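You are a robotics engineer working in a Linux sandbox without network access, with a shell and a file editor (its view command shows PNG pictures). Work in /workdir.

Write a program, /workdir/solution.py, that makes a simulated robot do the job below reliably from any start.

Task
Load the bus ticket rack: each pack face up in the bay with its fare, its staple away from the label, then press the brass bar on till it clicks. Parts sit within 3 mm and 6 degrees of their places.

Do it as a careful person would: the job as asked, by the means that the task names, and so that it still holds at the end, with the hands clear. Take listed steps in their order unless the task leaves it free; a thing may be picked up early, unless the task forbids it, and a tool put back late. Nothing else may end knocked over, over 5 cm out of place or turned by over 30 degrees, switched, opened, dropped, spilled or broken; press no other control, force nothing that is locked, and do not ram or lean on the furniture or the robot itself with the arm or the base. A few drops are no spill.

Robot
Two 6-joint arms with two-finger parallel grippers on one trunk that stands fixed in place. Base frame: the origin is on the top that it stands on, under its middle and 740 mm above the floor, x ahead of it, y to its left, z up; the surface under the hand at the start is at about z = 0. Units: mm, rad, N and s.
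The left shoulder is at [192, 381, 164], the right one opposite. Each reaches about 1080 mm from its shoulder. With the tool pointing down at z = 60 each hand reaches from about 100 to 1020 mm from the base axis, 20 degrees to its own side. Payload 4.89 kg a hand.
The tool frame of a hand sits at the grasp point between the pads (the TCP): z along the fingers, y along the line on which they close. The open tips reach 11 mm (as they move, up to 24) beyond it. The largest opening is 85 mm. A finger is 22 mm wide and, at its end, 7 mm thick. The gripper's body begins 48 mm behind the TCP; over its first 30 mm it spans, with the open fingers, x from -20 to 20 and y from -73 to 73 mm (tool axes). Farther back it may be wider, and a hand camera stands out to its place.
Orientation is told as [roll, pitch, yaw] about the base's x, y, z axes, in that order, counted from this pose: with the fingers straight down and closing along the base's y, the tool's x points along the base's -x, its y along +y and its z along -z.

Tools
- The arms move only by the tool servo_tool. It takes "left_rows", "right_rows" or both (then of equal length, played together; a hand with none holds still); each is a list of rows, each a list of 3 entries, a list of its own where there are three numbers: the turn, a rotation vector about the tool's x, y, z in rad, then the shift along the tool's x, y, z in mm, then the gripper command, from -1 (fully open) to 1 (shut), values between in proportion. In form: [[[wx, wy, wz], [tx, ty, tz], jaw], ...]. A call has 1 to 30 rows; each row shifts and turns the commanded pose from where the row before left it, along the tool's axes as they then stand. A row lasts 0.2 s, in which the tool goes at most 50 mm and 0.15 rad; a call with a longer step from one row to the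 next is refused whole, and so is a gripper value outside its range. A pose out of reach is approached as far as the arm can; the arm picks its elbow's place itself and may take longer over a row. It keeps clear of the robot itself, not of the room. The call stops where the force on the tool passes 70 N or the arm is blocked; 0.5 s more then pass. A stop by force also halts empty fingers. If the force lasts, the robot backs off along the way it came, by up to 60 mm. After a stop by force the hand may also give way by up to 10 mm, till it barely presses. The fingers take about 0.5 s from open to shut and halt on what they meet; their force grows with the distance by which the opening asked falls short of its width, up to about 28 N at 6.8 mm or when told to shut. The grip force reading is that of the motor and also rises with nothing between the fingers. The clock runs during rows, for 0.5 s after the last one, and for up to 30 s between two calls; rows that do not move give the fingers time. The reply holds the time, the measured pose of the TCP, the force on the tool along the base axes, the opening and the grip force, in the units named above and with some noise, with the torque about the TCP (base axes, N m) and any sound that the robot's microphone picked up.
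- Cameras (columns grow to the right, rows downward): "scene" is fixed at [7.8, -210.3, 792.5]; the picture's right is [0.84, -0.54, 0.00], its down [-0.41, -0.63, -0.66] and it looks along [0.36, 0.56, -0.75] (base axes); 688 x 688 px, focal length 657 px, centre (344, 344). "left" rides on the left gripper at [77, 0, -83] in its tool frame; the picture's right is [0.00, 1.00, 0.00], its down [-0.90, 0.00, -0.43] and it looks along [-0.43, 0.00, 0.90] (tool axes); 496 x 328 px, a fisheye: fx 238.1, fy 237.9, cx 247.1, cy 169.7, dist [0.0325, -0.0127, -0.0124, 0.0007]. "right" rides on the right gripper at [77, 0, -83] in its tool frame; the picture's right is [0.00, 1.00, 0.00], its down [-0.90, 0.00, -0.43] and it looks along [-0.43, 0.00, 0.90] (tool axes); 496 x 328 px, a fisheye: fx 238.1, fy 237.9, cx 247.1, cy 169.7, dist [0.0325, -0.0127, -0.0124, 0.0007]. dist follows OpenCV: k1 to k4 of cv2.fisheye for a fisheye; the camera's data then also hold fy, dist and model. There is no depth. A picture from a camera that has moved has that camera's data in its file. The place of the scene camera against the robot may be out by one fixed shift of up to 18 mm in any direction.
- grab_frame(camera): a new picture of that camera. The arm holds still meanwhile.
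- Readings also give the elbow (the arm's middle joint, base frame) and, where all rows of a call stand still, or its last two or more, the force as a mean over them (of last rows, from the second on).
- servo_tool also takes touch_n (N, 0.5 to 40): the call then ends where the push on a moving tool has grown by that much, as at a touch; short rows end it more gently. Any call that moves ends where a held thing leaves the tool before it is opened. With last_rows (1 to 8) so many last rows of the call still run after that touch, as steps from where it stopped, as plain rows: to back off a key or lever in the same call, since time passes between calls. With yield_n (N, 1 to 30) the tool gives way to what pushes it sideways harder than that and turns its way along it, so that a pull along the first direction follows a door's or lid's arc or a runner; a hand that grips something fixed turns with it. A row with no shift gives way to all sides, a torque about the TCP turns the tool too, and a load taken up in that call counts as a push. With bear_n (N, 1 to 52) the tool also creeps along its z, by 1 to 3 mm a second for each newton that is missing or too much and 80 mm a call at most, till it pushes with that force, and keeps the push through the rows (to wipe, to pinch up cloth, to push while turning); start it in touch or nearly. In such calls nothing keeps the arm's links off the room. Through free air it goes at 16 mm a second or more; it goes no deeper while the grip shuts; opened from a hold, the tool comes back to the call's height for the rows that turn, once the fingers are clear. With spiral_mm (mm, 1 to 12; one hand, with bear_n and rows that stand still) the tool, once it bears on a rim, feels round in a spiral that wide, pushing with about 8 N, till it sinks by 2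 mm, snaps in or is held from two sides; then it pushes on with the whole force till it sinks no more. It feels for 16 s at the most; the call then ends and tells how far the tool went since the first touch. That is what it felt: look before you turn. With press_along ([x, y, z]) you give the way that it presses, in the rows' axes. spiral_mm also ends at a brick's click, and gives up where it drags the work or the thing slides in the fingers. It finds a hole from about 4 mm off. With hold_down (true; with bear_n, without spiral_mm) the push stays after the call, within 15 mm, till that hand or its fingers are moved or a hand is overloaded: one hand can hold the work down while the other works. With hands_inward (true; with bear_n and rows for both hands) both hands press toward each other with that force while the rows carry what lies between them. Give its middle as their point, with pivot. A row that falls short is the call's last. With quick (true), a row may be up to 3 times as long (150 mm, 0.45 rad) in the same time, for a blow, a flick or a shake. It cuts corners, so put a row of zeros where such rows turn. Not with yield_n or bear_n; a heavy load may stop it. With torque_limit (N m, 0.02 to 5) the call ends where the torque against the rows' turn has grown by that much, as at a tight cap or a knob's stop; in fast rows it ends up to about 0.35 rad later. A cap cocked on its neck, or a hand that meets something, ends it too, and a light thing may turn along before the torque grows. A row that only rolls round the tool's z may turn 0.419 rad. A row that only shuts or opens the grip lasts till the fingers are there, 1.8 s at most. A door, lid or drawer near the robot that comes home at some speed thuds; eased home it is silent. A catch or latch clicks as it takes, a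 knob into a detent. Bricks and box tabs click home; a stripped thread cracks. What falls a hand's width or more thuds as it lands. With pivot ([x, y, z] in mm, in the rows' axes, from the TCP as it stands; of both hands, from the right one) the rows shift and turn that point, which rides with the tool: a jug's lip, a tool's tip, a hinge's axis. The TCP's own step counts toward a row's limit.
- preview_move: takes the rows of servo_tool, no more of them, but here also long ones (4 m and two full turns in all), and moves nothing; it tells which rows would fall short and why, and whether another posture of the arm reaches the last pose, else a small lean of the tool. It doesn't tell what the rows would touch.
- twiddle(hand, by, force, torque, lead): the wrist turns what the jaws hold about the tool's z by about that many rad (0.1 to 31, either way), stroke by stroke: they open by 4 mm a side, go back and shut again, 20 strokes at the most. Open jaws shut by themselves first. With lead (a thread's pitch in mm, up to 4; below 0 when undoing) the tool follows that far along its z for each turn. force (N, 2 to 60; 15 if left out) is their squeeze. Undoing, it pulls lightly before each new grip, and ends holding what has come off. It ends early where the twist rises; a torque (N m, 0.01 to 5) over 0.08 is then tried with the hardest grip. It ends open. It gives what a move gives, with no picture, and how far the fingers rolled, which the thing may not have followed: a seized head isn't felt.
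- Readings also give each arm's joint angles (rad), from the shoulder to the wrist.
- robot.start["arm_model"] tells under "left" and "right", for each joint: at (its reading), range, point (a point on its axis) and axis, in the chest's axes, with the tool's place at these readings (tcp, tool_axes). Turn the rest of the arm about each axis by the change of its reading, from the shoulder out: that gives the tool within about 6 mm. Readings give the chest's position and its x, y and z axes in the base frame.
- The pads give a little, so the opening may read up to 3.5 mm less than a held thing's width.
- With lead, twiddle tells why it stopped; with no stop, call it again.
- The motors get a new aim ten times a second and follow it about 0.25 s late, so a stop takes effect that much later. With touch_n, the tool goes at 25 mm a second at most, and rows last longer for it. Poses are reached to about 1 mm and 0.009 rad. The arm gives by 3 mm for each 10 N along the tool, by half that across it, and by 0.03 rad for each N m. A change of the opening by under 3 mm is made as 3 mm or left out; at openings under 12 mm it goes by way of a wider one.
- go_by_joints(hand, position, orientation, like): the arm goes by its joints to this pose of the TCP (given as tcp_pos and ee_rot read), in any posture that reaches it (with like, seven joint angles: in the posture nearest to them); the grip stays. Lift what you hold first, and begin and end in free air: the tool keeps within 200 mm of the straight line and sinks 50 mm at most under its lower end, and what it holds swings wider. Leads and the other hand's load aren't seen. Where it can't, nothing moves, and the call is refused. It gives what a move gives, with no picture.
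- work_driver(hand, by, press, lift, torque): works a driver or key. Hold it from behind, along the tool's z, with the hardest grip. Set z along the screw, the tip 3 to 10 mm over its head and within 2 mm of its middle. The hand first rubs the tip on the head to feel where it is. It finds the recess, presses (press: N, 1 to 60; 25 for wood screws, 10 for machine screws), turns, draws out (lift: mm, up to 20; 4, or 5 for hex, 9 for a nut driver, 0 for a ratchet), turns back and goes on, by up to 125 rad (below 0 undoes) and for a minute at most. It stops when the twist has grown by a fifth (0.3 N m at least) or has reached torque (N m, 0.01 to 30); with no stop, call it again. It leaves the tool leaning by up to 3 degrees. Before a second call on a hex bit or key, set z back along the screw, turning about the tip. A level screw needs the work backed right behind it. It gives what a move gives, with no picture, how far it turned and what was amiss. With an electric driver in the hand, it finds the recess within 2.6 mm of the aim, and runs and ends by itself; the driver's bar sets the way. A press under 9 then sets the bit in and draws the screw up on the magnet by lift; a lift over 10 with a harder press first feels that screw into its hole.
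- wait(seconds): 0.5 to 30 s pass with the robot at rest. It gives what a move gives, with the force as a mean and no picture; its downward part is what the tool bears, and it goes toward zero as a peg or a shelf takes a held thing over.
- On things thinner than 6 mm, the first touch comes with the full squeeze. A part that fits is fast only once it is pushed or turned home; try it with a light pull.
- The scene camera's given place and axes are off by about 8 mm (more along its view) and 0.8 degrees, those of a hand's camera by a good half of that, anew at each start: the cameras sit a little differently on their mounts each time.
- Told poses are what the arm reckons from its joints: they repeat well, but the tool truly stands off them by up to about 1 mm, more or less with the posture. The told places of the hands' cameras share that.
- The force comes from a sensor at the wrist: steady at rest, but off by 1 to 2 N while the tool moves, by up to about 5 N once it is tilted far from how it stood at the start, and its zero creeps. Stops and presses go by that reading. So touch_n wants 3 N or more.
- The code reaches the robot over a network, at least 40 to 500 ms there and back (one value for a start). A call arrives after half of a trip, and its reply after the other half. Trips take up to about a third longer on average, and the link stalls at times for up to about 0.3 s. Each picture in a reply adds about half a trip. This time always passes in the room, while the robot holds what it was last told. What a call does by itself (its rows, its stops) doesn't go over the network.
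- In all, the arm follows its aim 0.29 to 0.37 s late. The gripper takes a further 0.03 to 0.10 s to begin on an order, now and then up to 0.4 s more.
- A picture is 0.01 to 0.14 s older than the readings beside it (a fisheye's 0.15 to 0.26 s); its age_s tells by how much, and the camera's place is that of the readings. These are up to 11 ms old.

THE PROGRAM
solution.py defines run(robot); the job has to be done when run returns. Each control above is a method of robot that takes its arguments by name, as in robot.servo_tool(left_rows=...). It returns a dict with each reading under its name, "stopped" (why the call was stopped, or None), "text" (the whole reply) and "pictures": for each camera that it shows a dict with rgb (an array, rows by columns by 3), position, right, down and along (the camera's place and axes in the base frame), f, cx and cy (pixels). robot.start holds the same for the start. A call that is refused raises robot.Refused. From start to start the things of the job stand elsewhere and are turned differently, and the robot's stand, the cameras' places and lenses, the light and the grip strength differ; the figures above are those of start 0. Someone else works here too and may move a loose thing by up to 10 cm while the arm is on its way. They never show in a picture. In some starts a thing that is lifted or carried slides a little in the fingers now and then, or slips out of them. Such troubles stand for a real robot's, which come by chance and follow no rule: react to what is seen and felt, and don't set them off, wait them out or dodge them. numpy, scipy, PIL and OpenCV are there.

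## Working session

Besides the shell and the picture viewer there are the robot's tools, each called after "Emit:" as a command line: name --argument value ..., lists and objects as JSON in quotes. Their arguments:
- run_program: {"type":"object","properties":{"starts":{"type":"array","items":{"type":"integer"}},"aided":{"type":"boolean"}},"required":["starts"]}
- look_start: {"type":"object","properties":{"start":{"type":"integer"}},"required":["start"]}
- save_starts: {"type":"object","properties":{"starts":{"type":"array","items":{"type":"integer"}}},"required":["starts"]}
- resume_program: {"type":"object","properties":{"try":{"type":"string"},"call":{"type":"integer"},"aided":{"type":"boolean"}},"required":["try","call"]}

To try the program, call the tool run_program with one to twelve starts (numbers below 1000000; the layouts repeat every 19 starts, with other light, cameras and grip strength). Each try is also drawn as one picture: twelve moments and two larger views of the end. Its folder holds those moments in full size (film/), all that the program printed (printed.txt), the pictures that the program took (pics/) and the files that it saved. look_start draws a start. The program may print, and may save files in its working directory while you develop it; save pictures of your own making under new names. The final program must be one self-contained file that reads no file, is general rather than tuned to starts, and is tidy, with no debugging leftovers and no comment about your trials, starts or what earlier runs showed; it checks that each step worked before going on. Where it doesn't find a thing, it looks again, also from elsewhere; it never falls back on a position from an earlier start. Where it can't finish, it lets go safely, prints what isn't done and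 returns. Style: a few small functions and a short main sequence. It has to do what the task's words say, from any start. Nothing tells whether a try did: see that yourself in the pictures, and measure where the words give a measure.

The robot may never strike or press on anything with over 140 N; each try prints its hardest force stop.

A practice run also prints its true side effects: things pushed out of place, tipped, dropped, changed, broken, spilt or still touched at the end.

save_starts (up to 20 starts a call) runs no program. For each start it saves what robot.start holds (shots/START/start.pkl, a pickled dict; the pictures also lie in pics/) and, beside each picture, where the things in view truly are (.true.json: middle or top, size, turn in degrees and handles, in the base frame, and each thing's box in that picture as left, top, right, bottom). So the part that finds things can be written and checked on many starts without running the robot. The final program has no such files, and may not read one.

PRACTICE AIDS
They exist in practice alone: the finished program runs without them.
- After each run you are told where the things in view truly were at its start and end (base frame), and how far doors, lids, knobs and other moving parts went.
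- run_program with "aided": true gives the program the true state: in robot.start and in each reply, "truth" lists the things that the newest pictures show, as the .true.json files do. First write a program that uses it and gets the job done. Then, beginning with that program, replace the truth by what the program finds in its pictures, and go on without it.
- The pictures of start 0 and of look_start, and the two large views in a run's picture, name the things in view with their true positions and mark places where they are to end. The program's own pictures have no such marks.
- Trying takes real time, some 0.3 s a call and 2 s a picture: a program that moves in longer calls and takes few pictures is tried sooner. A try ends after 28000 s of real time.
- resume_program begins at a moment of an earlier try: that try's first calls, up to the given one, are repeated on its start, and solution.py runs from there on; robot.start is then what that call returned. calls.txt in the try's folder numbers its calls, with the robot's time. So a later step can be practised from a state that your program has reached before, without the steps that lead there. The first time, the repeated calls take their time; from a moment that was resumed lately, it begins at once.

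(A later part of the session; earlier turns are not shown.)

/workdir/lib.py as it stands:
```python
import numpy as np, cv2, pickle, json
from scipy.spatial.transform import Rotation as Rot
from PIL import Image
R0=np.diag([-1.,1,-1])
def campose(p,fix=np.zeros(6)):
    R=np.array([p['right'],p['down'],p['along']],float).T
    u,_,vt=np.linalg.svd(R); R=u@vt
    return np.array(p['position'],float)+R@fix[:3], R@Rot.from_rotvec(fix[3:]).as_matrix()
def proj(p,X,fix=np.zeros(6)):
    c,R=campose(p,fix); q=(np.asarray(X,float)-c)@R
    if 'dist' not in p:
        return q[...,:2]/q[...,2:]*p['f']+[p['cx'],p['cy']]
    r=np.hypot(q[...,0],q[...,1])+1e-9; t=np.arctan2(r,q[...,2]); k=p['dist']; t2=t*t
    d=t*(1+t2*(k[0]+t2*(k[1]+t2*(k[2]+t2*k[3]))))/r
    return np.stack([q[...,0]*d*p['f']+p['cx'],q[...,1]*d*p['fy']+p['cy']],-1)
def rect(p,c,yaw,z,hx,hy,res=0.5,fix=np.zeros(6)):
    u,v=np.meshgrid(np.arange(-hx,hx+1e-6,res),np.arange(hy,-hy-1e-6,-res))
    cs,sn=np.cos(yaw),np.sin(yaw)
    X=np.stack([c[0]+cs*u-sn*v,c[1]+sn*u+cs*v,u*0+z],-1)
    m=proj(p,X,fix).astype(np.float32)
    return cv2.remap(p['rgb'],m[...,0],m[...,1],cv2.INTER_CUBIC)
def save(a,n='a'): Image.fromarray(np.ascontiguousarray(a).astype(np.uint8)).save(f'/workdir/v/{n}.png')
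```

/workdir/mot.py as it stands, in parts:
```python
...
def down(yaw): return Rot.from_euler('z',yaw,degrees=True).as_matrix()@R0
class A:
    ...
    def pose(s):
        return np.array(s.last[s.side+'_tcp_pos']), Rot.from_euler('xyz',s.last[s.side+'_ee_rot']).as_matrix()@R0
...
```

```bash
cd /workdir; d=$(ls -d runs/*start0 | tail -1); echo $d; cat $d/printed.txt | sed 's/the arm would meet//g; s/ rad; no clear posture[^'"'"']*//g'| cut -c1-600
```

```text
runs/004_start0
park -> [-267.6, 700.7, 243.8] [-0.001, 0.0, 1.461] [0.2, -0.2, 0.2] 85.2 None 4.8 []
[-2.749, -0.164, 0.0, 1.986, 1.82, 1.571, -1.288] 19
go [380 100 200] 0 -> [379.8, 99.7, 199.7] [0.0, 0.0, 0.0] [0.2, 0.1, 0.4] 85.2 None 7.9 []
  wait -> [379.9, 99.6, 199.7] [0.0, 0.0, 0.0] [0.2, -0.1, 0.3] 85.2 None 9.2 []
  wait -> [379.9, 99.6, 199.7] [0.0, 0.0, 0.0] [-0.2, -0.2, 0.4] 85.2 None 10.9 []
  wait -> [379.9, 99.6, 199.7] [0.0, 0.0, 0.0] [0.0, -0.1, 0.1] 85.2 None 13.7 []
go [393. 226. 130.] 3.0 -> [392.6, 226.2, 130.2] [0.0, -0.002, 0.053] [0.1, -0.9, -0.2] 85.2 None 15.8 []
  wait -> [392.7, 226.1, 130.3] [0.0, -0.002, 0.053] [0.2, -0.9, -0.5] 85.2 None 17.0 []
go [393. 226.  80.] 3.0 -> [393.0, 226.4, 80.0] [0.0, -0.002, 0.053] [-0.3, -0.3, 0.5] 85.2 None 19.1 []
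  wait -> [393.1, 226.4, 80.1] [0.0, -0.002, 0.053] [-0.3, -0.2, 0.5] 85.2 None 20.4 []
go [398.7 116.2  70. ] 3.0 -> [398.3, 116.2, 69.4] [-0.002, 0.002, 0.052] [0.0, 0.3, -0.3] 85.2 None 22.7 []
  wait -> [398.3, 116.3, 69.4] [-0.002, 0.002, 0.052] [-0.2, 0.4, 0.2] 85.2 None 24.0 []
go [387.2 335.9  70. ] 3.0 -> [387.7, 335.1, 70.6] [-0.004, 0.002, 0.052] [0.0, -1.0, -0.4] 85.2 None 26.9 []
  wait -> [387.8, 335.0, 70.7] [-0.002, 0.002, 0.052] [-0.5, -0.8, -0.2] 85.2 None 28.1 []
go [366.2 354.8  70. ] 63.0 -> [366.4, 354.9, 70.4] [0.002, -0.002, 1.101] [-0.2, -0.4, 0.2] 85.2 None 31.4 []
  wait -> [366.3, 354.9, 70.4] [0.002, -0.002, 1.101] [0.1, -0.3, 0.1] 85.2 None 32.7 []
go [366.2 354.8  70. ] 123.0 -> [366.3, 355.0, 70.3] [0.002, -0.002, 2.142] [0.2, -0.3, -0.4] 85.2 None 36.0 []
  wait -> [366.3, 355.0, 70.3] [0.002, -0.002, 2.142] [0.2, -0.3, -0.3] 85.2 None 37.2 []
go [366.2 354.8  70. ] 183.0 -> [366.3, 355.1, 70.0] [-0.002, 0.002, -3.087] [0.2, -0.5, 0.0] 85.2 None 40.5 []
  wait -> [366.3, 355.1, 70.0] [-0.002, 0.002, -3.087] [0.1, -0.4, 0.1] 85.2 None 41.8 []
go [373. 225.  90.] 183.0 -> [373.1, 224.8, 90.0] [-0.002, 0.002, -3.087] [-0.1, -0.2, 0.4] 85.2 None 44.3 []
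  wait -> [373.0, 224.8, 89.9] [-0.002, 0.002, -3.087] [-0.1, -0.1, 0.0] 85.2 None 45.5 []
go [373. 225. 130.] 183.0 -> [373.1, 224.6, 129.4] [0.003, -0.002, -3.087] [0.0, -0.3, -0.4] 85.2 None 47.7 []
  wait -> [373.1, 224.7, 129.4] [0.003, 0.0, -3.087] [-0.2, -0.1, -0.5] 85.2 None 48.9 []
go [379.8  95.2  70. ] 183.0 -> [378.6, 95.7, 70.5] [-0.002, -0.002, -3.093] [0.2, 0.3, -0.2] 85.2 None 51.4 []
  wait -> [378.6, 95.8, 70.5] [0.0, -0.002, -3.093] [0.0, 0.6, -0.2] 85.2 None 52.7 []
go [379.8  95.2  70. ] 123.0 -> [380.0, 94.7, 69.1] [-0.002, -0.001, 2.149] [-0.1, -0.3, 0.0] 85.2 None 56.0 []
  wait -> [380.0, 94.7, 69.1] [-0.002, -0.001, 2.149] [-0.2, -0.1, 0.0] 85.2 None 57.2 []
go [379.8  95.2  70. ] 63.0 -> [380.2, 95.4, 69.8] [-0.002, -0.002, 1.099] [-0.2, 0.0, -0.2] 85.2 None 60.5 []
  wait -> [380.2, 95.4, 69.8] [-0.002, -0.002, 1.099] [-0.1, -0.1, 0.2] 85.2 None 61.8 []
go [379.8  95.2  70. ] 3.0 -> [379.6, 95.3, 70.6] [0.0, 0.0, 0.051] [0.0, 0.1, -0.1] 85.2 None 65.1 []
  wait -> [379.6, 95.3, 70.6] [0.0, 0.0, 0.051] [-0.2, 0.0, -0.1] 85.2 None 66.4 []
go [379.8  95.2  70. ] -57.0 -> [380.0, 95.1, 69.4] [-0.001, 0.0, -0.995] [0.0, -0.3, 0.3] 85.2 None 69.7 []
  wait -> [380.0, 95.1, 69.4] [0.0, 0.0, -0.995] [-0.3, 0.0, 0.4] 85.2 None 70.9 []
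go [373. 225. 100.] -67.0 -> [372.6, 225.1, 99.6] [-0.004, 0.0, -1.171] [-0.3, -0.7, 0.0] 85.2 None 73.4 []
  wait -> [372.8, 225.0, 99.7] [-0.004, 0.0, -1.171] [-0.2, -0.6, 0.2] 85.2 None 74.7 []
go [373. 225. 100.] 3.0 -> [372.8, 225.0, 99.4] [-0.004, 0.0, 0.051] [0.2, -0.9, 0.0] 85.2 None 78.2 []
  wait -> [372.8, 225.0, 99.4] [-0.004, 0.0, 0.051] [0.3, -0.6, -0.2] 85.2 None 79.5 []
go [467.9 230.   80. ] 3.0 -> [467.9, 230.0, 80.9] [0.004, -0.002, 0.053] [-0.5, -0.4, 0.0] 85.2 None 81.8 []
  wait -> [467.8, 230.0, 80.8] [0.004, -0.002, 0.053] [-0.4, -0.4, -0.1] 85.2 None 83.0 []
go [467.9 230.   55. ] 3.0 -> [467.7, 230.1, 54.6] [0.0, 0.0, 0.052] [0.1, -0.1, 0.5] 85.2 None 84.9 []
  wait -> [467.7, 230.1, 54.7] [0.002, 0.0, 0.052] [-0.1, -0.4, 0.4] 85.2 None 86.2 []
go [473.6 120.1  55. ] 3.0 -> [474.1, 120.2, 55.0] [0.002, 0.0, 0.052] [-0.3, 0.1, -0.3] 85.2 None 88.5 []
  wait -> [474.0, 120.3, 54.9] [0.002, 0.0, 0.052] [-0.2, 0.0, -0.4] 85.2 None 89.7 []
go [461.6 349.8  55. ] 3.0 -> [460.5, 349.6, 54.1] [-0.005, 0.002, 0.052] [-0.1, -0.6, 0.1] 85.2 None 92.6 []
  wait -> [460.7, 349.5, 54.3] [-0.005, 0.002, 0.052] [-0.1, -0.8, -0.1] 85.2 None 93.9 []
go [373. 225.  80.] 3.0 -> [373.9, 225.1, 79.7] [0.0, -0.002, 0.052] [0.2, -0.1, -0.1] 85.2 None 96.4 []
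go [373.3 224.7  80. ] 3.09 -> [372.4, 224.7, 79.8] [0.0, -0.002, 0.052] [0.5, 0.0, 0.1] 85.2 None 97.9 []
go [373.6 224.4  80. ] 3.18 -> [374.5, 224.3, 80.4] [0.0, -0.002, 0.061] [0.0, 0.0, -0.2] 85.2 None 99.4 []
go [374.1 224.1  80. ] 3.3 -> [374.4, 224.4, 80.3] [0.0, -0.002, 0.061] [0.0, -0.3, -0.5] 85.2 None 101.0 []
go [373.7 224.3  80. ] 3.21 -> [373.5, 224.2, 79.7] [0.005, 0.005, 0.052] [0.1, -0.2, 0.3] 85.2 None 102.5 []
go [373. 225.  80.] 3.0 -> [372.5, 224.6, 79.7] [-0.007, 0.003, 0.052] [0.4, -0.2, 0.2] 85.2 None 104.0 []
go [372.7 225.3  80. ] 2.91 -> [373.0, 225.7, 79.6] [0.0, -0.002, 0.052] [0.0, -0.6, -0.1] 85.2 None 105.5 []
go [373. 225.  80.] 3.0 -> [372.4, 224.9, 80.8] [0.0, -0.002, 0.052] [0.0, -0.6, 0.2] 85.2 None 107.0 []
table 85
go [380 -20   5] 3.0 -> [380.1, -20.2, 11.0] [0.0, 0.002, 0.053] [0.3, -0.8, 0.9] 85.2 stopped in row 11 (right hand): the force on the tool changed by as much as was asked; the commanded pose now lies on the row's line, as far along as the tool got 116.0 ["stopped in row 11 (right hand): the force on the tool changed by as much as was asked; the commanded pose now lies on the row's line, as far along as the tool got"]
  wait -> [380.1, -20.2, 11.1] [0.0, 0.002, 0.053] [0.3, -0.7, 0.9] 85.2 None 117.2 []
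table 44
go [380 -20  16] 3.0 -> [380.5, -19.6, 21.8] [0.0, 0.002, 0.052] [0.5, -0.5, 0.7] 44.4 stopped in row 12 (right hand): the force on the tool changed by as much as was asked; the commanded pose now lies on the row's line, as far along as the tool got 127.2 ["stopped in row 12 (right hand): the force on the tool changed by as much as was asked; the commanded pose now lies on the row's line, as far along as the tool got"]
  wait -> [380.5, -19.6, 21.8] [0.002, 0.002, 0.052] [0.2, -0.7, 0.6] 44.4 None 128.5 []
table 32
go [380 -20  16] 3.0 -> [380.0, -19.7, 23.3] [0.0, 0.002, 0.052] [0.0, -0.4, 0.8] 32.5 stopped in row 9 (right hand): the force on the tool changed by as much as was asked; the commanded pose now lies on the row's line, as far along as the tool got 137.7 ["stopped in row 9 (right hand): the force on the tool changed by as much as was asked; the commanded pose now lies on the row's line, as far along as the tool got"]
  wait -> [380.0, -19.7, 23.3] [0.0, 0.002, 0.052] [0.0, -0.4, 0.1] 32.5 None 139.0 []
table 18
go [380 -20  16] 3.0 -> [379.9, -20.1, 24.3] [0.005, 0.0, 0.052] [0.6, -0.6, 0.7] 18.4 stopped in row 8 (right hand): the force on the tool changed by as much as was asked; the commanded pose now lies on the row's line, as far along as the tool got 147.9 ["stopped in row 8 (right hand): the force on the tool changed by as much as was asked; the commanded pose now lies on the row's line, as far along as the tool got"]
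  wait -> [379.9, -20.1, 24.4] [0.007, -0.002, 0.052] [0.0, -0.8, 0.5] 18.4 None 149.2 []
table 0
go [380 -20  16] 3.0 -> [380.2, -19.9, 24.1] [0.002, 0.002, 0.052] [0.5, -0.7, 0.7] 0.0 stopped in row 8 (right hand): the force on the tool changed by as much as was asked; the commanded pose now lies on the row's line, as far along as the tool got 158.3 ["stopped in row 8 (right hand): the force on the tool changed by as much as was asked; the commanded pose now lies on the row's line, as far along as the tool got"]
  wait -> [380.2, -19.9, 24.1] [0.002, 0.002, 0.052] [0.2, -0.7, 0.4] 0.0 None 159.6 []
bay
go [381.3 200.4  38. ] 3.0 -> [381.7, 200.7, 43.8] [-0.005, 0.004, 0.059] [0.5, -0.7, 1.0] 0.0 stopped in row 11 (right hand): the force on the tool changed by as much as was asked; the commanded pose now lies on the row's line, as far along as the tool got 168.2 ["stopped in row 11 (right hand): the force on the tool changed by as much as was asked; the commanded pose now lies on the row's line, as far along as the tool got"]
  wait -> [381.7, 200.7, 43.8] [-0.005, 0.004, 0.059] [0.3, -0.6, 0.3] 0.0 None 169.4 []
rack top
go [366.4  64.4  41. ] 3.0 -> [366.5, 64.6, 47.8] [0.0, 0.002, 0.052] [0.0, -0.8, 1.2] 0.0 stopped in row 11 (right hand): the force on the tool changed by as much as was asked; the commanded pose now lies on the row's line, as far along as the tool got 177.4 ["stopped in row 11 (right hand): the force on the tool changed by as much as was asked; the commanded pose now lies on the row's line, as far along as the tool got"]
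  wait -> [366.5, 64.6, 47.8] [0.0, 0.003, 0.052] [0.1, -0.6, 0.4] 0.0 None 178.7 []
label
go [334.1 223.   41. ] 3.0 -> [334.4, 222.9, 48.0] [0.0, 0.004, 0.052] [0.1, -0.9, 0.9] 0.0 stopped in row 10 (right hand): the force on the tool changed by as much as was asked; the commanded pose now lies on the row's line, as far along as the tool got 186.9 ["stopped in row 10 (right hand): the force on the tool changed by as much as was asked; the commanded pose now lies on the row's line, as far along as the tool got"]
  wait -> [334.4, 222.9, 48.0] [0.0, 0.004, 0.052] [0.1, -0.5, 0.7] 0.0 None 188.1 []
knob
go [468. 239.  39.] 3.0 -> [468.2, 239.3, 45.8] [0.003, 0.002, 0.052] [0.3, -0.6, 1.0] 0.0 stopped in row 10 (right hand): the force on the tool changed by as much as was asked; the commanded pose now lies on the row's line, as far along as the tool got 196.1 ["stopped in row 10 (right hand): the force on the tool changed by as much as was asked; the commanded pose now lies on the row's line, as far along as the tool got"]
  wait -> [468.2, 239.3, 45.8] [0.003, 0.002, 0.052] [0.5, -0.6, 0.5] 0.0 None 197.4 []
bar
go [468. 199.  21.] 3.0 -> [468.1, 198.7, 28.8] [0.002, 0.004, 0.052] [0.2, -0.5, 0.4] 0.0 stopped in row 10 (right hand): the force on the tool changed by as much as was asked; the commanded pose now lies on the row's line, as far along as the tool got 205.1 ["stopped in row 10 (right hand): the force on the tool changed by as much as was asked; the commanded pose now lies on the row's line, as far along as the tool got"]
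  wait -> [468.1, 198.7, 28.8] [0.002, 0.004, 0.052] [0.2, -0.6, 0.5] 0.0 None 206.3 []
go [250 200  80] 0 -> [249.5, 199.3, 80.0] [0.0, 0.0, 0.003] [0.7, -0.8, 0.3] 44.4 None 212.5 []
[96, 313] ['row 3, 4 (row 3:  the other arm; short by 52.0 mm and 0.0 rad; ', 'row 3, 4 (row 3:  the other arm; short by 61.0 mm and 0.0 rad; ', "row 3, 4 (row 3:  the robot's body; short by 34.0 mm and 0.0 ra", 'row 3, 4 (row 3:  the other arm; short by 37.0 mm and 0.0 rad; ', 'row 3, 4 (row 3:  the other arm; short by 22.0 mm and 0.0 rad; ', 'row 3, 4 (row 3:  the other arm; short by 24.0 mm and 0.0 rad; ', "row 3, 4 (row 3:  the robot's body; short by 34.0 mm and 0.0 ra"]
[169, 349] ["row 3, 4 (row 3:  the robot's body; short by 7.0 mm and 0.0 rad", 'row 3, 4 (row 3:  the other arm; short by 48.0 mm and 0.0 rad; ', 'row 3, 4 (row 3:  the other arm; short by 15.0 mm and 0.0 rad; ', 'row 3, 4 (row 3:  the other arm; short by 20.0 mm and 0.0 rad; ', "row 3, 4 (row 3:  the robot's body; short by 7.0 mm and 0.0 rad", 'row 3, 4 (row 3:  the other arm; short by 5.0 mm and 0.0 rad; n', 'row 4 (row 4:  the other arm; short by 50.0 mm and 0.0 rad; no ']
[198, 410] ['row 3, 4 (row 3:  the other arm; short by 30.0 mm and 0.0 rad; ', 'row 3, 4 (row 3:  the other arm; short by 77.0 mm and 0.0 rad; ', 'row 3, 4 (row 3:  the other arm; short by 56.0 mm and 0.0 rad; ', 'row 3, 4 (row 3:  the other arm; short by 22.0 mm and 0.0 rad; ', 'row 3, 4 (row 3:  the other arm; short by 28.0 mm and 0.0 rad; ', 'row 3, 4 (row 3:  the other arm; short by 7.0 mm and 0.0 rad; a', 'row 3, 4 (row 3:  the other arm; short by 12.0 mm and 0.0 rad; ']
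[204, 427] ['row 3, 4 (row 3:  the other arm; short by 32.0 mm and 0.0 rad; ', 'row 3, 4 (row 3:  the other arm; short by 84.0 mm and 0.0 rad; ', 'row 3, 4 (row 3:  the other arm; short by 68.0 mm and 0.0 rad; ', "row 4 (row 4:  the robot's body; short by 36.0 mm and 0.0 rad; ", 'row 3, 4 (row 3:  the other arm; short by 32.0 mm and 0.0 rad; ', "row 4 (row 4:  the robot's body; short by 36.0 mm and 0.0 rad; ", "row 4 (row 4:  the robot's body; short by 37.0 mm and 0.0 rad; "]
[155, 346] ['row 3, 4 (row 3:  the other arm; short by 15.0 mm and 0.0 rad; ', 'row 3, 4 (row 3:  the other arm; short by 54.0 mm and 0.0 rad; ', 'row 3, 4 (row 3:  the other arm; short by 16.0 mm and 0.0 rad; ', 'row 3, 4 (row 3:  the other arm; short by 29.0 mm and 0.0 rad; ', "row 3, 4 (row 3:  the robot's body; short by 15.0 mm and 0.0 ra", 'row 3, 4 (row 3:  the other arm; short by 12.0 mm and 0.0 rad; ', 'row 3, 4 (row 3:  the other arm; short by 7.0 mm and 0.0 rad; n']
[170, 364] ["row 3, 4 (row 3:  the robot's body; short by 19.0 mm and 0.0 ra", 'row 3, 4 (row 3:  the other arm; short by 58.0 mm and 0.0 rad; ', 'row 3, 4 (row 3:  the other arm; short by 29.0 mm and 0.0 rad; ', 'row 3, 4 (row 3:  the other arm; short by 30.0 mm and 0.0 rad; ', "row 3, 4 (row 3:  the robot's body; short by 19.0 mm and 0.0 ra", 'row 3, 4 (row 3:  the other arm; short by 14.0 mm and 0.0 rad; ', 'row 3, 4 (row 3:  the other arm; short by 11.0 mm and 0.0 rad; ']
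[112, 287] ['row 3, 4 (row 3:  the other arm; short by 23.0 mm and 0.0 rad; ', 'row 3, 4 (row 3:  the other arm; short by 24.0 mm and 0.0 rad; ', 'row 4 (row 4:  the other arm; short by 43.0 mm and 0.0 rad; no ', "row 4 (row 4:  the robot's body; short by 25.0 mm and 0.0 rad; ", 'ok', 'ok', "row 4 (row 4:  the robot's body; short by 28.0 mm and 0.0 rad; "]
[249, 441] ['ok', 'row 3, 4 (row 3:  the other arm; short by 18.0 mm and 0.0 rad; ', 'ok', 'ok', 'ok', 'ok', 'ok']
[260, 458] ['ok', 'row 3, 4 (row 3:  the other arm; short by 26.0 mm and 0.0 rad; ', 'ok', 'ok', 'ok', 'ok', 'ok']
[276, 437] ['ok', 'ok', 'ok', 'ok', 'ok', 'ok', 'ok']
[105, 123] ['ok', 'ok', 'ok', 'ok', 'ok', 'ok', 'ok']
[133, 3] ['ok', 'ok', 'ok', 'ok', 'ok', 'ok', 'ok']
[135, 20] ['ok', 'ok', 'ok', 'ok', 'ok', 'ok', 'ok']
```

```bash
cd /workdir
cp mot.py solution.py; cat >> solution.py <<'E'
def run(robot):
    a=A(robot,'right')
    cur=a.pose(); log=[]
    def go(p,yaw,still=2,n=None):
        nonlocal cur
        t=(np.array(p,float),down(yaw))
        rows=a.rows(*t,frm=cur)+[[[0,0,0],[0,0,0],-1]]*still
        a.last=robot.servo_tool(right_rows=rows); cur=t
        q,R=a.pose()
        e=Rot.from_matrix(R@t[1].T).as_rotvec()
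        print(np.round(p,1),round(yaw,2),'err',np.round(q-t[0],1),np.round(np.degrees(e),1),a.last['right_joint angles'])
    c=np.array([390,150,90.])
    go(c,0)
    for i in range(10): go(c,0.1*(i+1))
    for i in range(10): go(c,1-0.1*(i+1))
    for i in range(8): go(c+[0.25*(i+1),0,0],0)
    for i in range(8): go(c+[2-0.25*(i+1),0,0],0)
    rng=np.random.default_rng(0)
    print('from afar')
    for i in range(6):
        go(c+rng.normal(0,15,3),rng.normal(0,10)); go(c,0)
    print('from above')
    for i in range(6):
        go(c+[0,0,20],0); go(c,0)
E
```

```text
(no output)
```

Emit:
run_program --starts '[1]'

```text
start 1: the program ran to its end; ended at 82 s after 61 calls; force stops 0; side effects: none; picture: runs/005_start1/film.png
truly, at the start (base frame, mm): ticket rack middle [371.0, 253.0, 23.0], turned -88.0 degrees; cream ticket pack middle [142.0, 242.0, 7.0], turned 162.0 degrees; yellow ticket pack middle [229.0, 269.0, 7.0], turned -168.0 degrees; purple ticket pack middle [194.0, -40.0, 7.0], turned 24.0 degrees; orange ticket pack middle [169.0, 349.0, 7.0], turned 99.0 degrees; green ticket pack middle [205.0, 61.0, 7.0], turned 25.0 degrees; blue ticket pack middle [260.0, 458.0, 7.0], turned -102.0 degrees; keeper bar middle [470.0, 341.0, 11.0], turned 91.0 degrees; leaflet middle [627.0, 280.0, 133.0], turned -90.0 degrees; letter r block middle [325.0, -112.0, 12.0], turned -101.0 degrees; letter u block middle [260.0, -112.0, 12.0], turned -83.0 degrees; letter j block middle [390.0, -175.0, 12.0], turned -93.0 degrees; letter l block middle [325.0, -175.0, 12.0], turned -96.0 degrees; letter k block middle [455.0, -175.0, 12.0], turned -95.0 degrees; letter u block middle [260.0, -175.0, 12.0], turned -101.0 degrees
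truly, at the end (base frame, mm): ticket rack middle [371.0, 253.0, 23.0], turned -88.0 degrees; cream ticket pack middle [142.0, 242.0, 7.0], turned 162.0 degrees; yellow ticket pack middle [229.0, 269.0, 7.0], turned -168.0 degrees; purple ticket pack middle [194.0, -40.0, 7.0], turned 24.0 degrees; orange ticket pack middle [169.0, 349.0, 7.0], turned 99.0 degrees; green ticket pack middle [205.0, 61.0, 7.0], turned 25.0 degrees; blue ticket pack middle [260.0, 458.0, 7.0], turned -102.0 degrees; keeper bar middle [470.0, 341.0, 11.0], turned 91.0 degrees; leaflet middle [627.0, 280.0, 133.0], turned -90.0 degrees; letter r block middle [325.0, -112.0, 12.0], turned -101.0 degrees; letter u block middle [260.0, -112.0, 12.0], turned -83.0 degrees; letter j block middle [390.0, -175.0, 12.0], turned -93.0 degrees; letter l block middle [325.0, -175.0, 12.0], turned -96.0 degrees; letter k block middle [455.0, -175.0, 12.0], turned -95.0 degrees; letter u block middle [260.0, -175.0, 12.0], turned -101.0 degrees
-0.8 -0. ] [ 0.   0.  -0.1] [0.836, 0.499, 0.0, 1.593, 2.094, 1.571, 0.82]
[390. 150.  90.] 0 err [-0.5 -0.3  0.2] [-0.  -0.1 -0.1] [0.841, 0.513, 0.0, 1.6, 2.114, 1.571, 0.843]
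[382.  155.4 109.6] 9.47 err [-0.3 -0.3 -0.6] [ 0.   0.  -0.2] [0.857, 0.492, 0.0, 1.578, 2.07, 1.571, 0.695]
[390. 150.  90.] 0 err [-0.6  0.   0. ] [ 0.   0.  -0.1] [0.841, 0.513, 0.0, 1.599, 2.112, 1.571, 0.843]
[379.4 131.   80.7] 0.41 err [-0.2 -0.1 -0.1] [ 0.  0. -0.] [0.834, 0.482, 0.0, 1.679, 2.161, 1.571, 0.826]
[390. 150.  90.] 0 err [-0.9 -0.4  0. ] [ 0.   0.  -0.1] [0.841, 0.513, 0.0, 1.6, 2.112, 1.571, 0.843]
[355.1 146.7  71.3] -7.32 err [-0.7 -0.3  0.1] [0.  0.  0.2] [0.88, 0.496, 0.0, 1.684, 2.182, 1.571, 1.004]
[390. 150.  90.] 0 err [-0.4 -0.3 -0.5] [ 0.   0.  -0.2] [0.841, 0.513, 0.0, 1.6, 2.114, 1.571, 0.845]
[381.8 145.3  96.2] 10.43 err [-0.3 -0.4 -0.6] [ 0.   0.  -0.2] [0.846, 0.489, 0.0, 1.621, 2.112, 1.571, 0.667]
[390. 150.  90.] 0 err [-0.3 -0.5  0.2] [-0.1  0.  -0.1] [0.841, 0.513, 0.0, 1.599, 2.11, 1.571, 0.843]
[388.1 170.5  80. ] 3.52 err [-0.4 -0.2 -0.9] [-0.2  0.1 -0. ] [0.864, 0.562, 0.0, 1.55, 2.108, 1.571, 0.803]
[390. 150.  90.] 0 err [-0.3 -0.1  0.1] [ 0.   0.  -0.1] [0.841, 0.513, 0.0, 1.599, 2.112, 1.571, 0.843]
from above
[390. 150. 110.] 0 err [-0.8 -0.2 -0.2] [ 0.   0.  -0.1] [0.841, 0.49, 0.0, 1.58, 2.068, 1.571, 0.843]
[390. 150.  90.] 0 err [-0.9 -0.2 -0.4] [ 0.   0.  -0.1] [0.841, 0.513, 0.0, 1.6, 2.114, 1.571, 0.843]
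[390. 150. 110.] 0 err [-0.6 -0.3 -0.3] [ 0.   0.  -0.1] [0.841, 0.49, 0.0, 1.578, 2.068, 1.571, 0.843]
[390. 150.  90.] 0 err [-0.6  0.  -0.5] [ 0.   0.  -0.1] [0.841, 0.513, 0.0, 1.6, 2.114, 1.571, 0.843]
[390. 150. 110.] 0 err [-0.5 -0.4 -0.4] [ 0.   0.  -0.1] [0.841, 0.49, 0.0, 1.578, 2.068, 1.571, 0.843]
[390. 150.  90.] 0 err [-0.7 -0.3 -0.6] [ 0.   0.  -0.1] [0.841, 0.513, 0.0, 1.6, 2.114, 1.571, 0.843]
[390. 150. 110.] 0 err [-0.7 -0.3 -0.2] [ 0.   0.  -0.1] [0.841, 0.49, 0.0, 1.58, 2.068, 1.571, 0.843]
[390. 150.  90.] 0 err [-0.5 -0.1 -0.3] [ 0.   0.  -0.1] [0.841, 0.513, 0.0, 1.6, 2.114, 1.571, 0.843]
[390. 150. 110.] 0 err [-0.7 -0.1 -0.2] [ 0.   0.  -0.1] [0.841, 0.49, 0.0, 1.578, 2.068, 1.571, 0.843]
[390. 150.  90.] 0 err [-0.4 -0.1 -0.2] [ 0.   0.  -0.1] [0.841, 0.515, 0.0, 1.599, 2.112, 1.571, 0.843]
[390. 150. 110.] 0 err [-0.6 -0.2 -0.4] [ 0.   0.  -0.1] [0.841, 0.49, 0.0, 1.58, 2.068, 1.571, 0.843]
[390. 150.  90.] 0 err [-0.6 -0.2  0.4] [ 0.   0.  -0.1] [0.841, 0.513, 0.0, 1.599, 2.112, 1.571, 0.843]
```

```bash
cd /workdir; d=$(ls -d runs/*start1 | tail -1); echo $d; cat $d/printed.txt
```

```text
runs/005_start1
[390. 150.  90.] 0 err [-0.3 -0.1 -0.3] [ 0.  -0.1  0. ] [0.841, 0.513, 0.0, 1.6, 2.115, 1.571, 0.843]
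[390. 150.  90.] 0.1 err [-0.4 -0.1 -0.3] [ 0.  -0.1 -0.1] [0.841, 0.513, 0.0, 1.6, 2.115, 1.571, 0.843]
[390. 150.  90.] 0.2 err [-0.4 -0.2 -0.3] [ 0.  -0.1 -0.2] [0.841, 0.513, 0.0, 1.6, 2.115, 1.571, 0.843]
[390. 150.  90.] 0.3 err [-0.4 -0.1 -0.3] [ 0.  -0.1 -0.3] [0.841, 0.513, 0.0, 1.6, 2.115, 1.571, 0.843]
[390. 150.  90.] 0.4 err [-0.4 -0.2 -0.3] [ 0.  -0.1  0.1] [0.841, 0.513, 0.0, 1.6, 2.115, 1.571, 0.834]
[390. 150.  90.] 0.5 err [-0.4 -0.2 -0.3] [ 0.  -0.1 -0. ] [0.841, 0.513, 0.0, 1.6, 2.115, 1.571, 0.834]
[390. 150.  90.] 0.6 err [-0.4 -0.2 -0.3] [ 0.  -0.1 -0.1] [0.841, 0.513, 0.0, 1.6, 2.115, 1.571, 0.834]
[390. 150.  90.] 0.7 err [-0.3 -0.2 -0.3] [ 0.  -0.1 -0.2] [0.841, 0.513, 0.0, 1.6, 2.115, 1.571, 0.834]
[390. 150.  90.] 0.8 err [-0.3 -0.2 -0.3] [ 0.  -0.1 -0.3] [0.841, 0.513, 0.0, 1.6, 2.115, 1.571, 0.834]
[390. 150.  90.] 0.9 err [-0.4 -0.2 -0.4] [ 0.  -0.1  0.1] [0.841, 0.513, 0.0, 1.6, 2.115, 1.571, 0.826]
[390. 150.  90.] 1.0 err [-0.3 -0.2 -0.4] [ 0.  -0.1  0. ] [0.841, 0.513, 0.0, 1.6, 2.115, 1.571, 0.826]
[390. 150.  90.] 0.9 err [-0.4 -0.2 -0.4] [ 0.  -0.1  0.1] [0.841, 0.513, 0.0, 1.6, 2.115, 1.571, 0.826]
[390. 150.  90.] 0.8 err [-0.4 -0.1 -0.4] [ 0.  -0.1  0.2] [0.841, 0.513, 0.0, 1.6, 2.115, 1.571, 0.826]
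[390. 150.  90.] 0.7 err [-0.4 -0.2 -0.4] [ 0.  -0.1  0.3] [0.841, 0.513, 0.0, 1.6, 2.115, 1.571, 0.826]
[390. 150.  90.] 0.6 err [-0.3 -0.2 -0.4] [ 0.  -0.1 -0.1] [0.841, 0.513, 0.0, 1.6, 2.115, 1.571, 0.834]
[390. 150.  90.] 0.5 err [-0.3 -0.1 -0.4] [ 0.  -0.1  0. ] [0.841, 0.513, 0.0, 1.6, 2.115, 1.571, 0.834]
[390. 150.  90.] 0.4 err [-0.3 -0.2 -0.4] [ 0.  -0.1  0.1] [0.841, 0.513, 0.0, 1.6, 2.115, 1.571, 0.834]
[390. 150.  90.] 0.3 err [-0.3 -0.1 -0.4] [ 0.  -0.1  0.2] [0.841, 0.513, 0.0, 1.6, 2.115, 1.571, 0.834]
[390. 150.  90.] 0.2 err [-0.3 -0.2 -0.4] [ 0.  -0.1  0.3] [0.841, 0.513, 0.0, 1.6, 2.115, 1.571, 0.834]
[390. 150.  90.] 0.1 err [-0.3 -0.1 -0.4] [ 0.  -0.1 -0.1] [0.841, 0.513, 0.0, 1.6, 2.115, 1.571, 0.843]
[390. 150.  90.] 0.0 err [-0.3 -0.1 -0.4] [ 0.  -0.1  0. ] [0.841, 0.513, 0.0, 1.6, 2.115, 1.571, 0.843]
[390.2 150.   90. ] 0 err [-0.6 -0.1 -0.4] [ 0.  -0.1  0. ] [0.841, 0.513, 0.0, 1.6, 2.115, 1.571, 0.843]
[390.5 150.   90. ] 0 err [-0.8 -0.1 -0.4] [ 0.  -0.1  0. ] [0.841, 0.513, 0.0, 1.6, 2.115, 1.571, 0.843]
[390.8 150.   90. ] 0 err [-1.1 -0.1 -0.4] [ 0.  -0.1  0. ] [0.841, 0.513, 0.0, 1.6, 2.115, 1.571, 0.843]
[391. 150.  90.] 0 err [-1.3 -0.1 -0.4] [ 0.  -0.1  0. ] [0.841, 0.513, 0.0, 1.6, 2.115, 1.571, 0.843]
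[391.2 150.   90. ] 0 err [-0.4 -0.2 -0.2] [ 0.  -0.1  0. ] [0.84, 0.515, 0.0, 1.599, 2.114, 1.571, 0.841]
[391.5 150.   90. ] 0 err [-0.6 -0.2 -0.2] [ 0.  -0.1  0. ] [0.84, 0.515, 0.0, 1.599, 2.114, 1.571, 0.841]
[391.8 150.   90. ] 0 err [-0.9 -0.2 -0.2] [ 0.  -0.1  0. ] [0.84, 0.515, 0.0, 1.599, 2.114, 1.571, 0.841]
[392. 150.  90.] 0 err [-1.1 -0.2 -0.2] [ 0.  -0.1  0. ] [0.84, 0.515, 0.0, 1.599, 2.114, 1.571, 0.841]
[391.8 150.   90. ] 0 err [-0.9 -0.2 -0.2] [ 0.  -0.1  0. ] [0.84, 0.515, 0.0, 1.599, 2.114, 1.571, 0.841]
[391.5 150.   90. ] 0 err [-0.6 -0.2 -0.2] [ 0.  -0.1  0. ] [0.84, 0.515, 0.0, 1.599, 2.114, 1.571, 0.841]
[391.2 150.   90. ] 0 err [-0.4 -0.2 -0.2] [ 0.  -0.1  0. ] [0.84, 0.515, 0.0, 1.599, 2.114, 1.571, 0.841]
[391. 150.  90.] 0 err [-0.1 -0.2 -0.2] [ 0.  -0.1  0. ] [0.84, 0.515, 0.0, 1.599, 2.114, 1.571, 0.841]
[390.8 150.   90. ] 0 err [-1.1 -0.3 -0.5] [ 0.  -0.1  0. ] [0.841, 0.513, 0.0, 1.6, 2.115, 1.571, 0.843]
[390.5 150.   90. ] 0 err [-0.9 -0.3 -0.5] [ 0.  -0.1  0. ] [0.841, 0.513, 0.0, 1.6, 2.115, 1.571, 0.843]
[390.2 150.   90. ] 0 err [-0.6 -0.3 -0.5] [ 0.  -0.1  0. ] [0.841, 0.513, 0.0, 1.6, 2.115, 1.571, 0.843]
[390. 150.  90.] 0 err [-0.4 -0.3 -0.5] [ 0.  -0.1  0. ] [0.841, 0.513, 0.0, 1.6, 2.115, 1.571, 0.843]
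from afar
[391.9 148.   99.6] 1.05 err [-0.3 -0.8 -0. ] [ 0.   0.  -0.1] [0.836, 0.499, 0.0, 1.593, 2.094, 1.571, 0.82]
[390. 150.  90.] 0 err [-0.5 -0.3  0.2] [-0.  -0.1 -0.1] [0.841, 0.513, 0.0, 1.6, 2.114, 1.571, 0.843]
[382.  155.4 109.6] 9.47 err [-0.3 -0.3 -0.6] [ 0.   0.  -0.2] [0.857, 0.492, 0.0, 1.578, 2.07, 1.571, 0.695]
[390. 150.  90.] 0 err [-0.6  0.   0. ] [ 0.   0.  -0.1] [0.841, 0.513, 0.0, 1.599, 2.112, 1.571, 0.843]
[379.4 131.   80.7] 0.41 err [-0.2 -0.1 -0.1] [ 0.  0. -0.] [0.834, 0.482, 0.0, 1.679, 2.161, 1.571, 0.826]
[390. 150.  90.] 0 err [-0.9 -0.4  0. ] [ 0.   0.  -0.1] [0.841, 0.513, 0.0, 1.6, 2.112, 1.571, 0.843]
[355.1 146.7  71.3] -7.32 err [-0.7 -0.3  0.1] [0.  0.  0.2] [0.88, 0.496, 0.0, 1.684, 2.182, 1.571, 1.004]
[390. 150.  90.] 0 err [-0.4 -0.3 -0.5] [ 0.   0.  -0.2] [0.841, 0.513, 0.0, 1.6, 2.114, 1.571, 0.845]
[381.8 145.3  96.2] 10.43 err [-0.3 -0.4 -0.6] [ 0.   0.  -0.2] [0.846, 0.489, 0.0, 1.621, 2.112, 1.571, 0.667]
[390. 150.  90.] 0 err [-0.3 -0.5  0.2] [-0.1  0.  -0.1] [0.841, 0.513, 0.0, 1.599, 2.11, 1.571, 0.843]
[388.1 170.5  80. ] 3.52 err [-0.4 -0.2 -0.9] [-0.2  0.1 -0. ] [0.864, 0.562, 0.0, 1.55, 2.108, 1.571, 0.803]
[390. 150.  90.] 0 err [-0.3 -0.1  0.1] [ 0.   0.  -0.1] [0.841, 0.513, 0.0, 1.599, 2.112, 1.571, 0.843]
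from above
[390. 150. 110.] 0 err [-0.8 -0.2 -0.2] [ 0.   0.  -0.1] [0.841, 0.49, 0.0, 1.58, 2.068, 1.571, 0.843]
[390. 150.  90.] 0 err [-0.9 -0.2 -0.4] [ 0.   0.  -0.1] [0.841, 0.513, 0.0, 1.6, 2.114, 1.571, 0.843]
[390. 150. 110.] 0 err [-0.6 -0.3 -0.3] [ 0.   0.  -0.1] [0.841, 0.49, 0.0, 1.578, 2.068, 1.571, 0.843]
[390. 150.  90.] 0 err [-0.6  0.  -0.5] [ 0.   0.  -0.1] [0.841, 0.513, 0.0, 1.6, 2.114, 1.571, 0.843]
[390. 150. 110.] 0 err [-0.5 -0.4 -0.4] [ 0.   0.  -0.1] [0.841, 0.49, 0.0, 1.578, 2.068, 1.571, 0.843]
[390. 150.  90.] 0 err [-0.7 -0.3 -0.6] [ 0.   0.  -0.1] [0.841, 0.513, 0.0, 1.6, 2.114, 1.571, 0.843]
[390. 150. 110.] 0 err [-0.7 -0.3 -0.2] [ 0.   0.  -0.1] [0.841, 0.49, 0.0, 1.58, 2.068, 1.571, 0.843]
[390. 150.  90.] 0 err [-0.5 -0.1 -0.3] [ 0.   0.  -0.1] [0.841, 0.513, 0.0, 1.6, 2.114, 1.571, 0.843]
[390. 150. 110.] 0 err [-0.7 -0.1 -0.2] [ 0.   0.  -0.1] [0.841, 0.49, 0.0, 1.578, 2.068, 1.571, 0.843]
[390. 150.  90.] 0 err [-0.4 -0.1 -0.2] [ 0.   0.  -0.1] [0.841, 0.515, 0.0, 1.599, 2.112, 1.571, 0.843]
[390. 150. 110.] 0 err [-0.6 -0.2 -0.4] [ 0.   0.  -0.1] [0.841, 0.49, 0.0, 1.58, 2.068, 1.571, 0.843]
[390. 150.  90.] 0 err [-0.6 -0.2  0.4] [ 0.   0.  -0.1] [0.841, 0.513, 0.0, 1.599, 2.112, 1.571, 0.843]
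```

```bash
cd /workdir
python3 -c "
from lib import *
o=pickle.load(open('runs/004_start0/out.pkl','rb'))
for i,(t,p,r) in enumerate(o): print(i,t)
def z(i,x,y,w=80,h=60,k=6): return cv2.resize(o[i][1]['rgb'][y:y+h,x:x+w],None,fx=k,fy=k,interpolation=cv2.INTER_CUBIC)
a=[o[i][1]['rgb'] for i in (4,5,7,11,12,13,19,20,21)]
save(np.vstack([np.hstack(a[i:i+3]) for i in (0,3,6)]))
"
```

```text
0 park
1 park
2 (0, 20, 130, 0)
3 (0, 20, 80, 0)
4 (110, 20, 70, 0)
5 (-110, 20, 70, 0)
6 (-130, 0, 70, 60)
7 (-130, 0, 70, 120)
8 (-130, 0, 70, 180)
9 (0, 0, 90, 180)
10 (0, 0, 130, 180)
11 (130, 0, 70, 180)
12 (130, 0, 70, 120)
13 (130, 0, 70, 60)
14 (130, 0, 70, 0)
15 (130, 0, 70, -60)
16 (0, 0, 100, -70)
17 (0, 0, 100, 0)
18 (0, 95, 80, 0)
19 (0, 95, 55, 0)
20 (110, 95, 55, 0)
21 (-120, 95, 55, 0)
```

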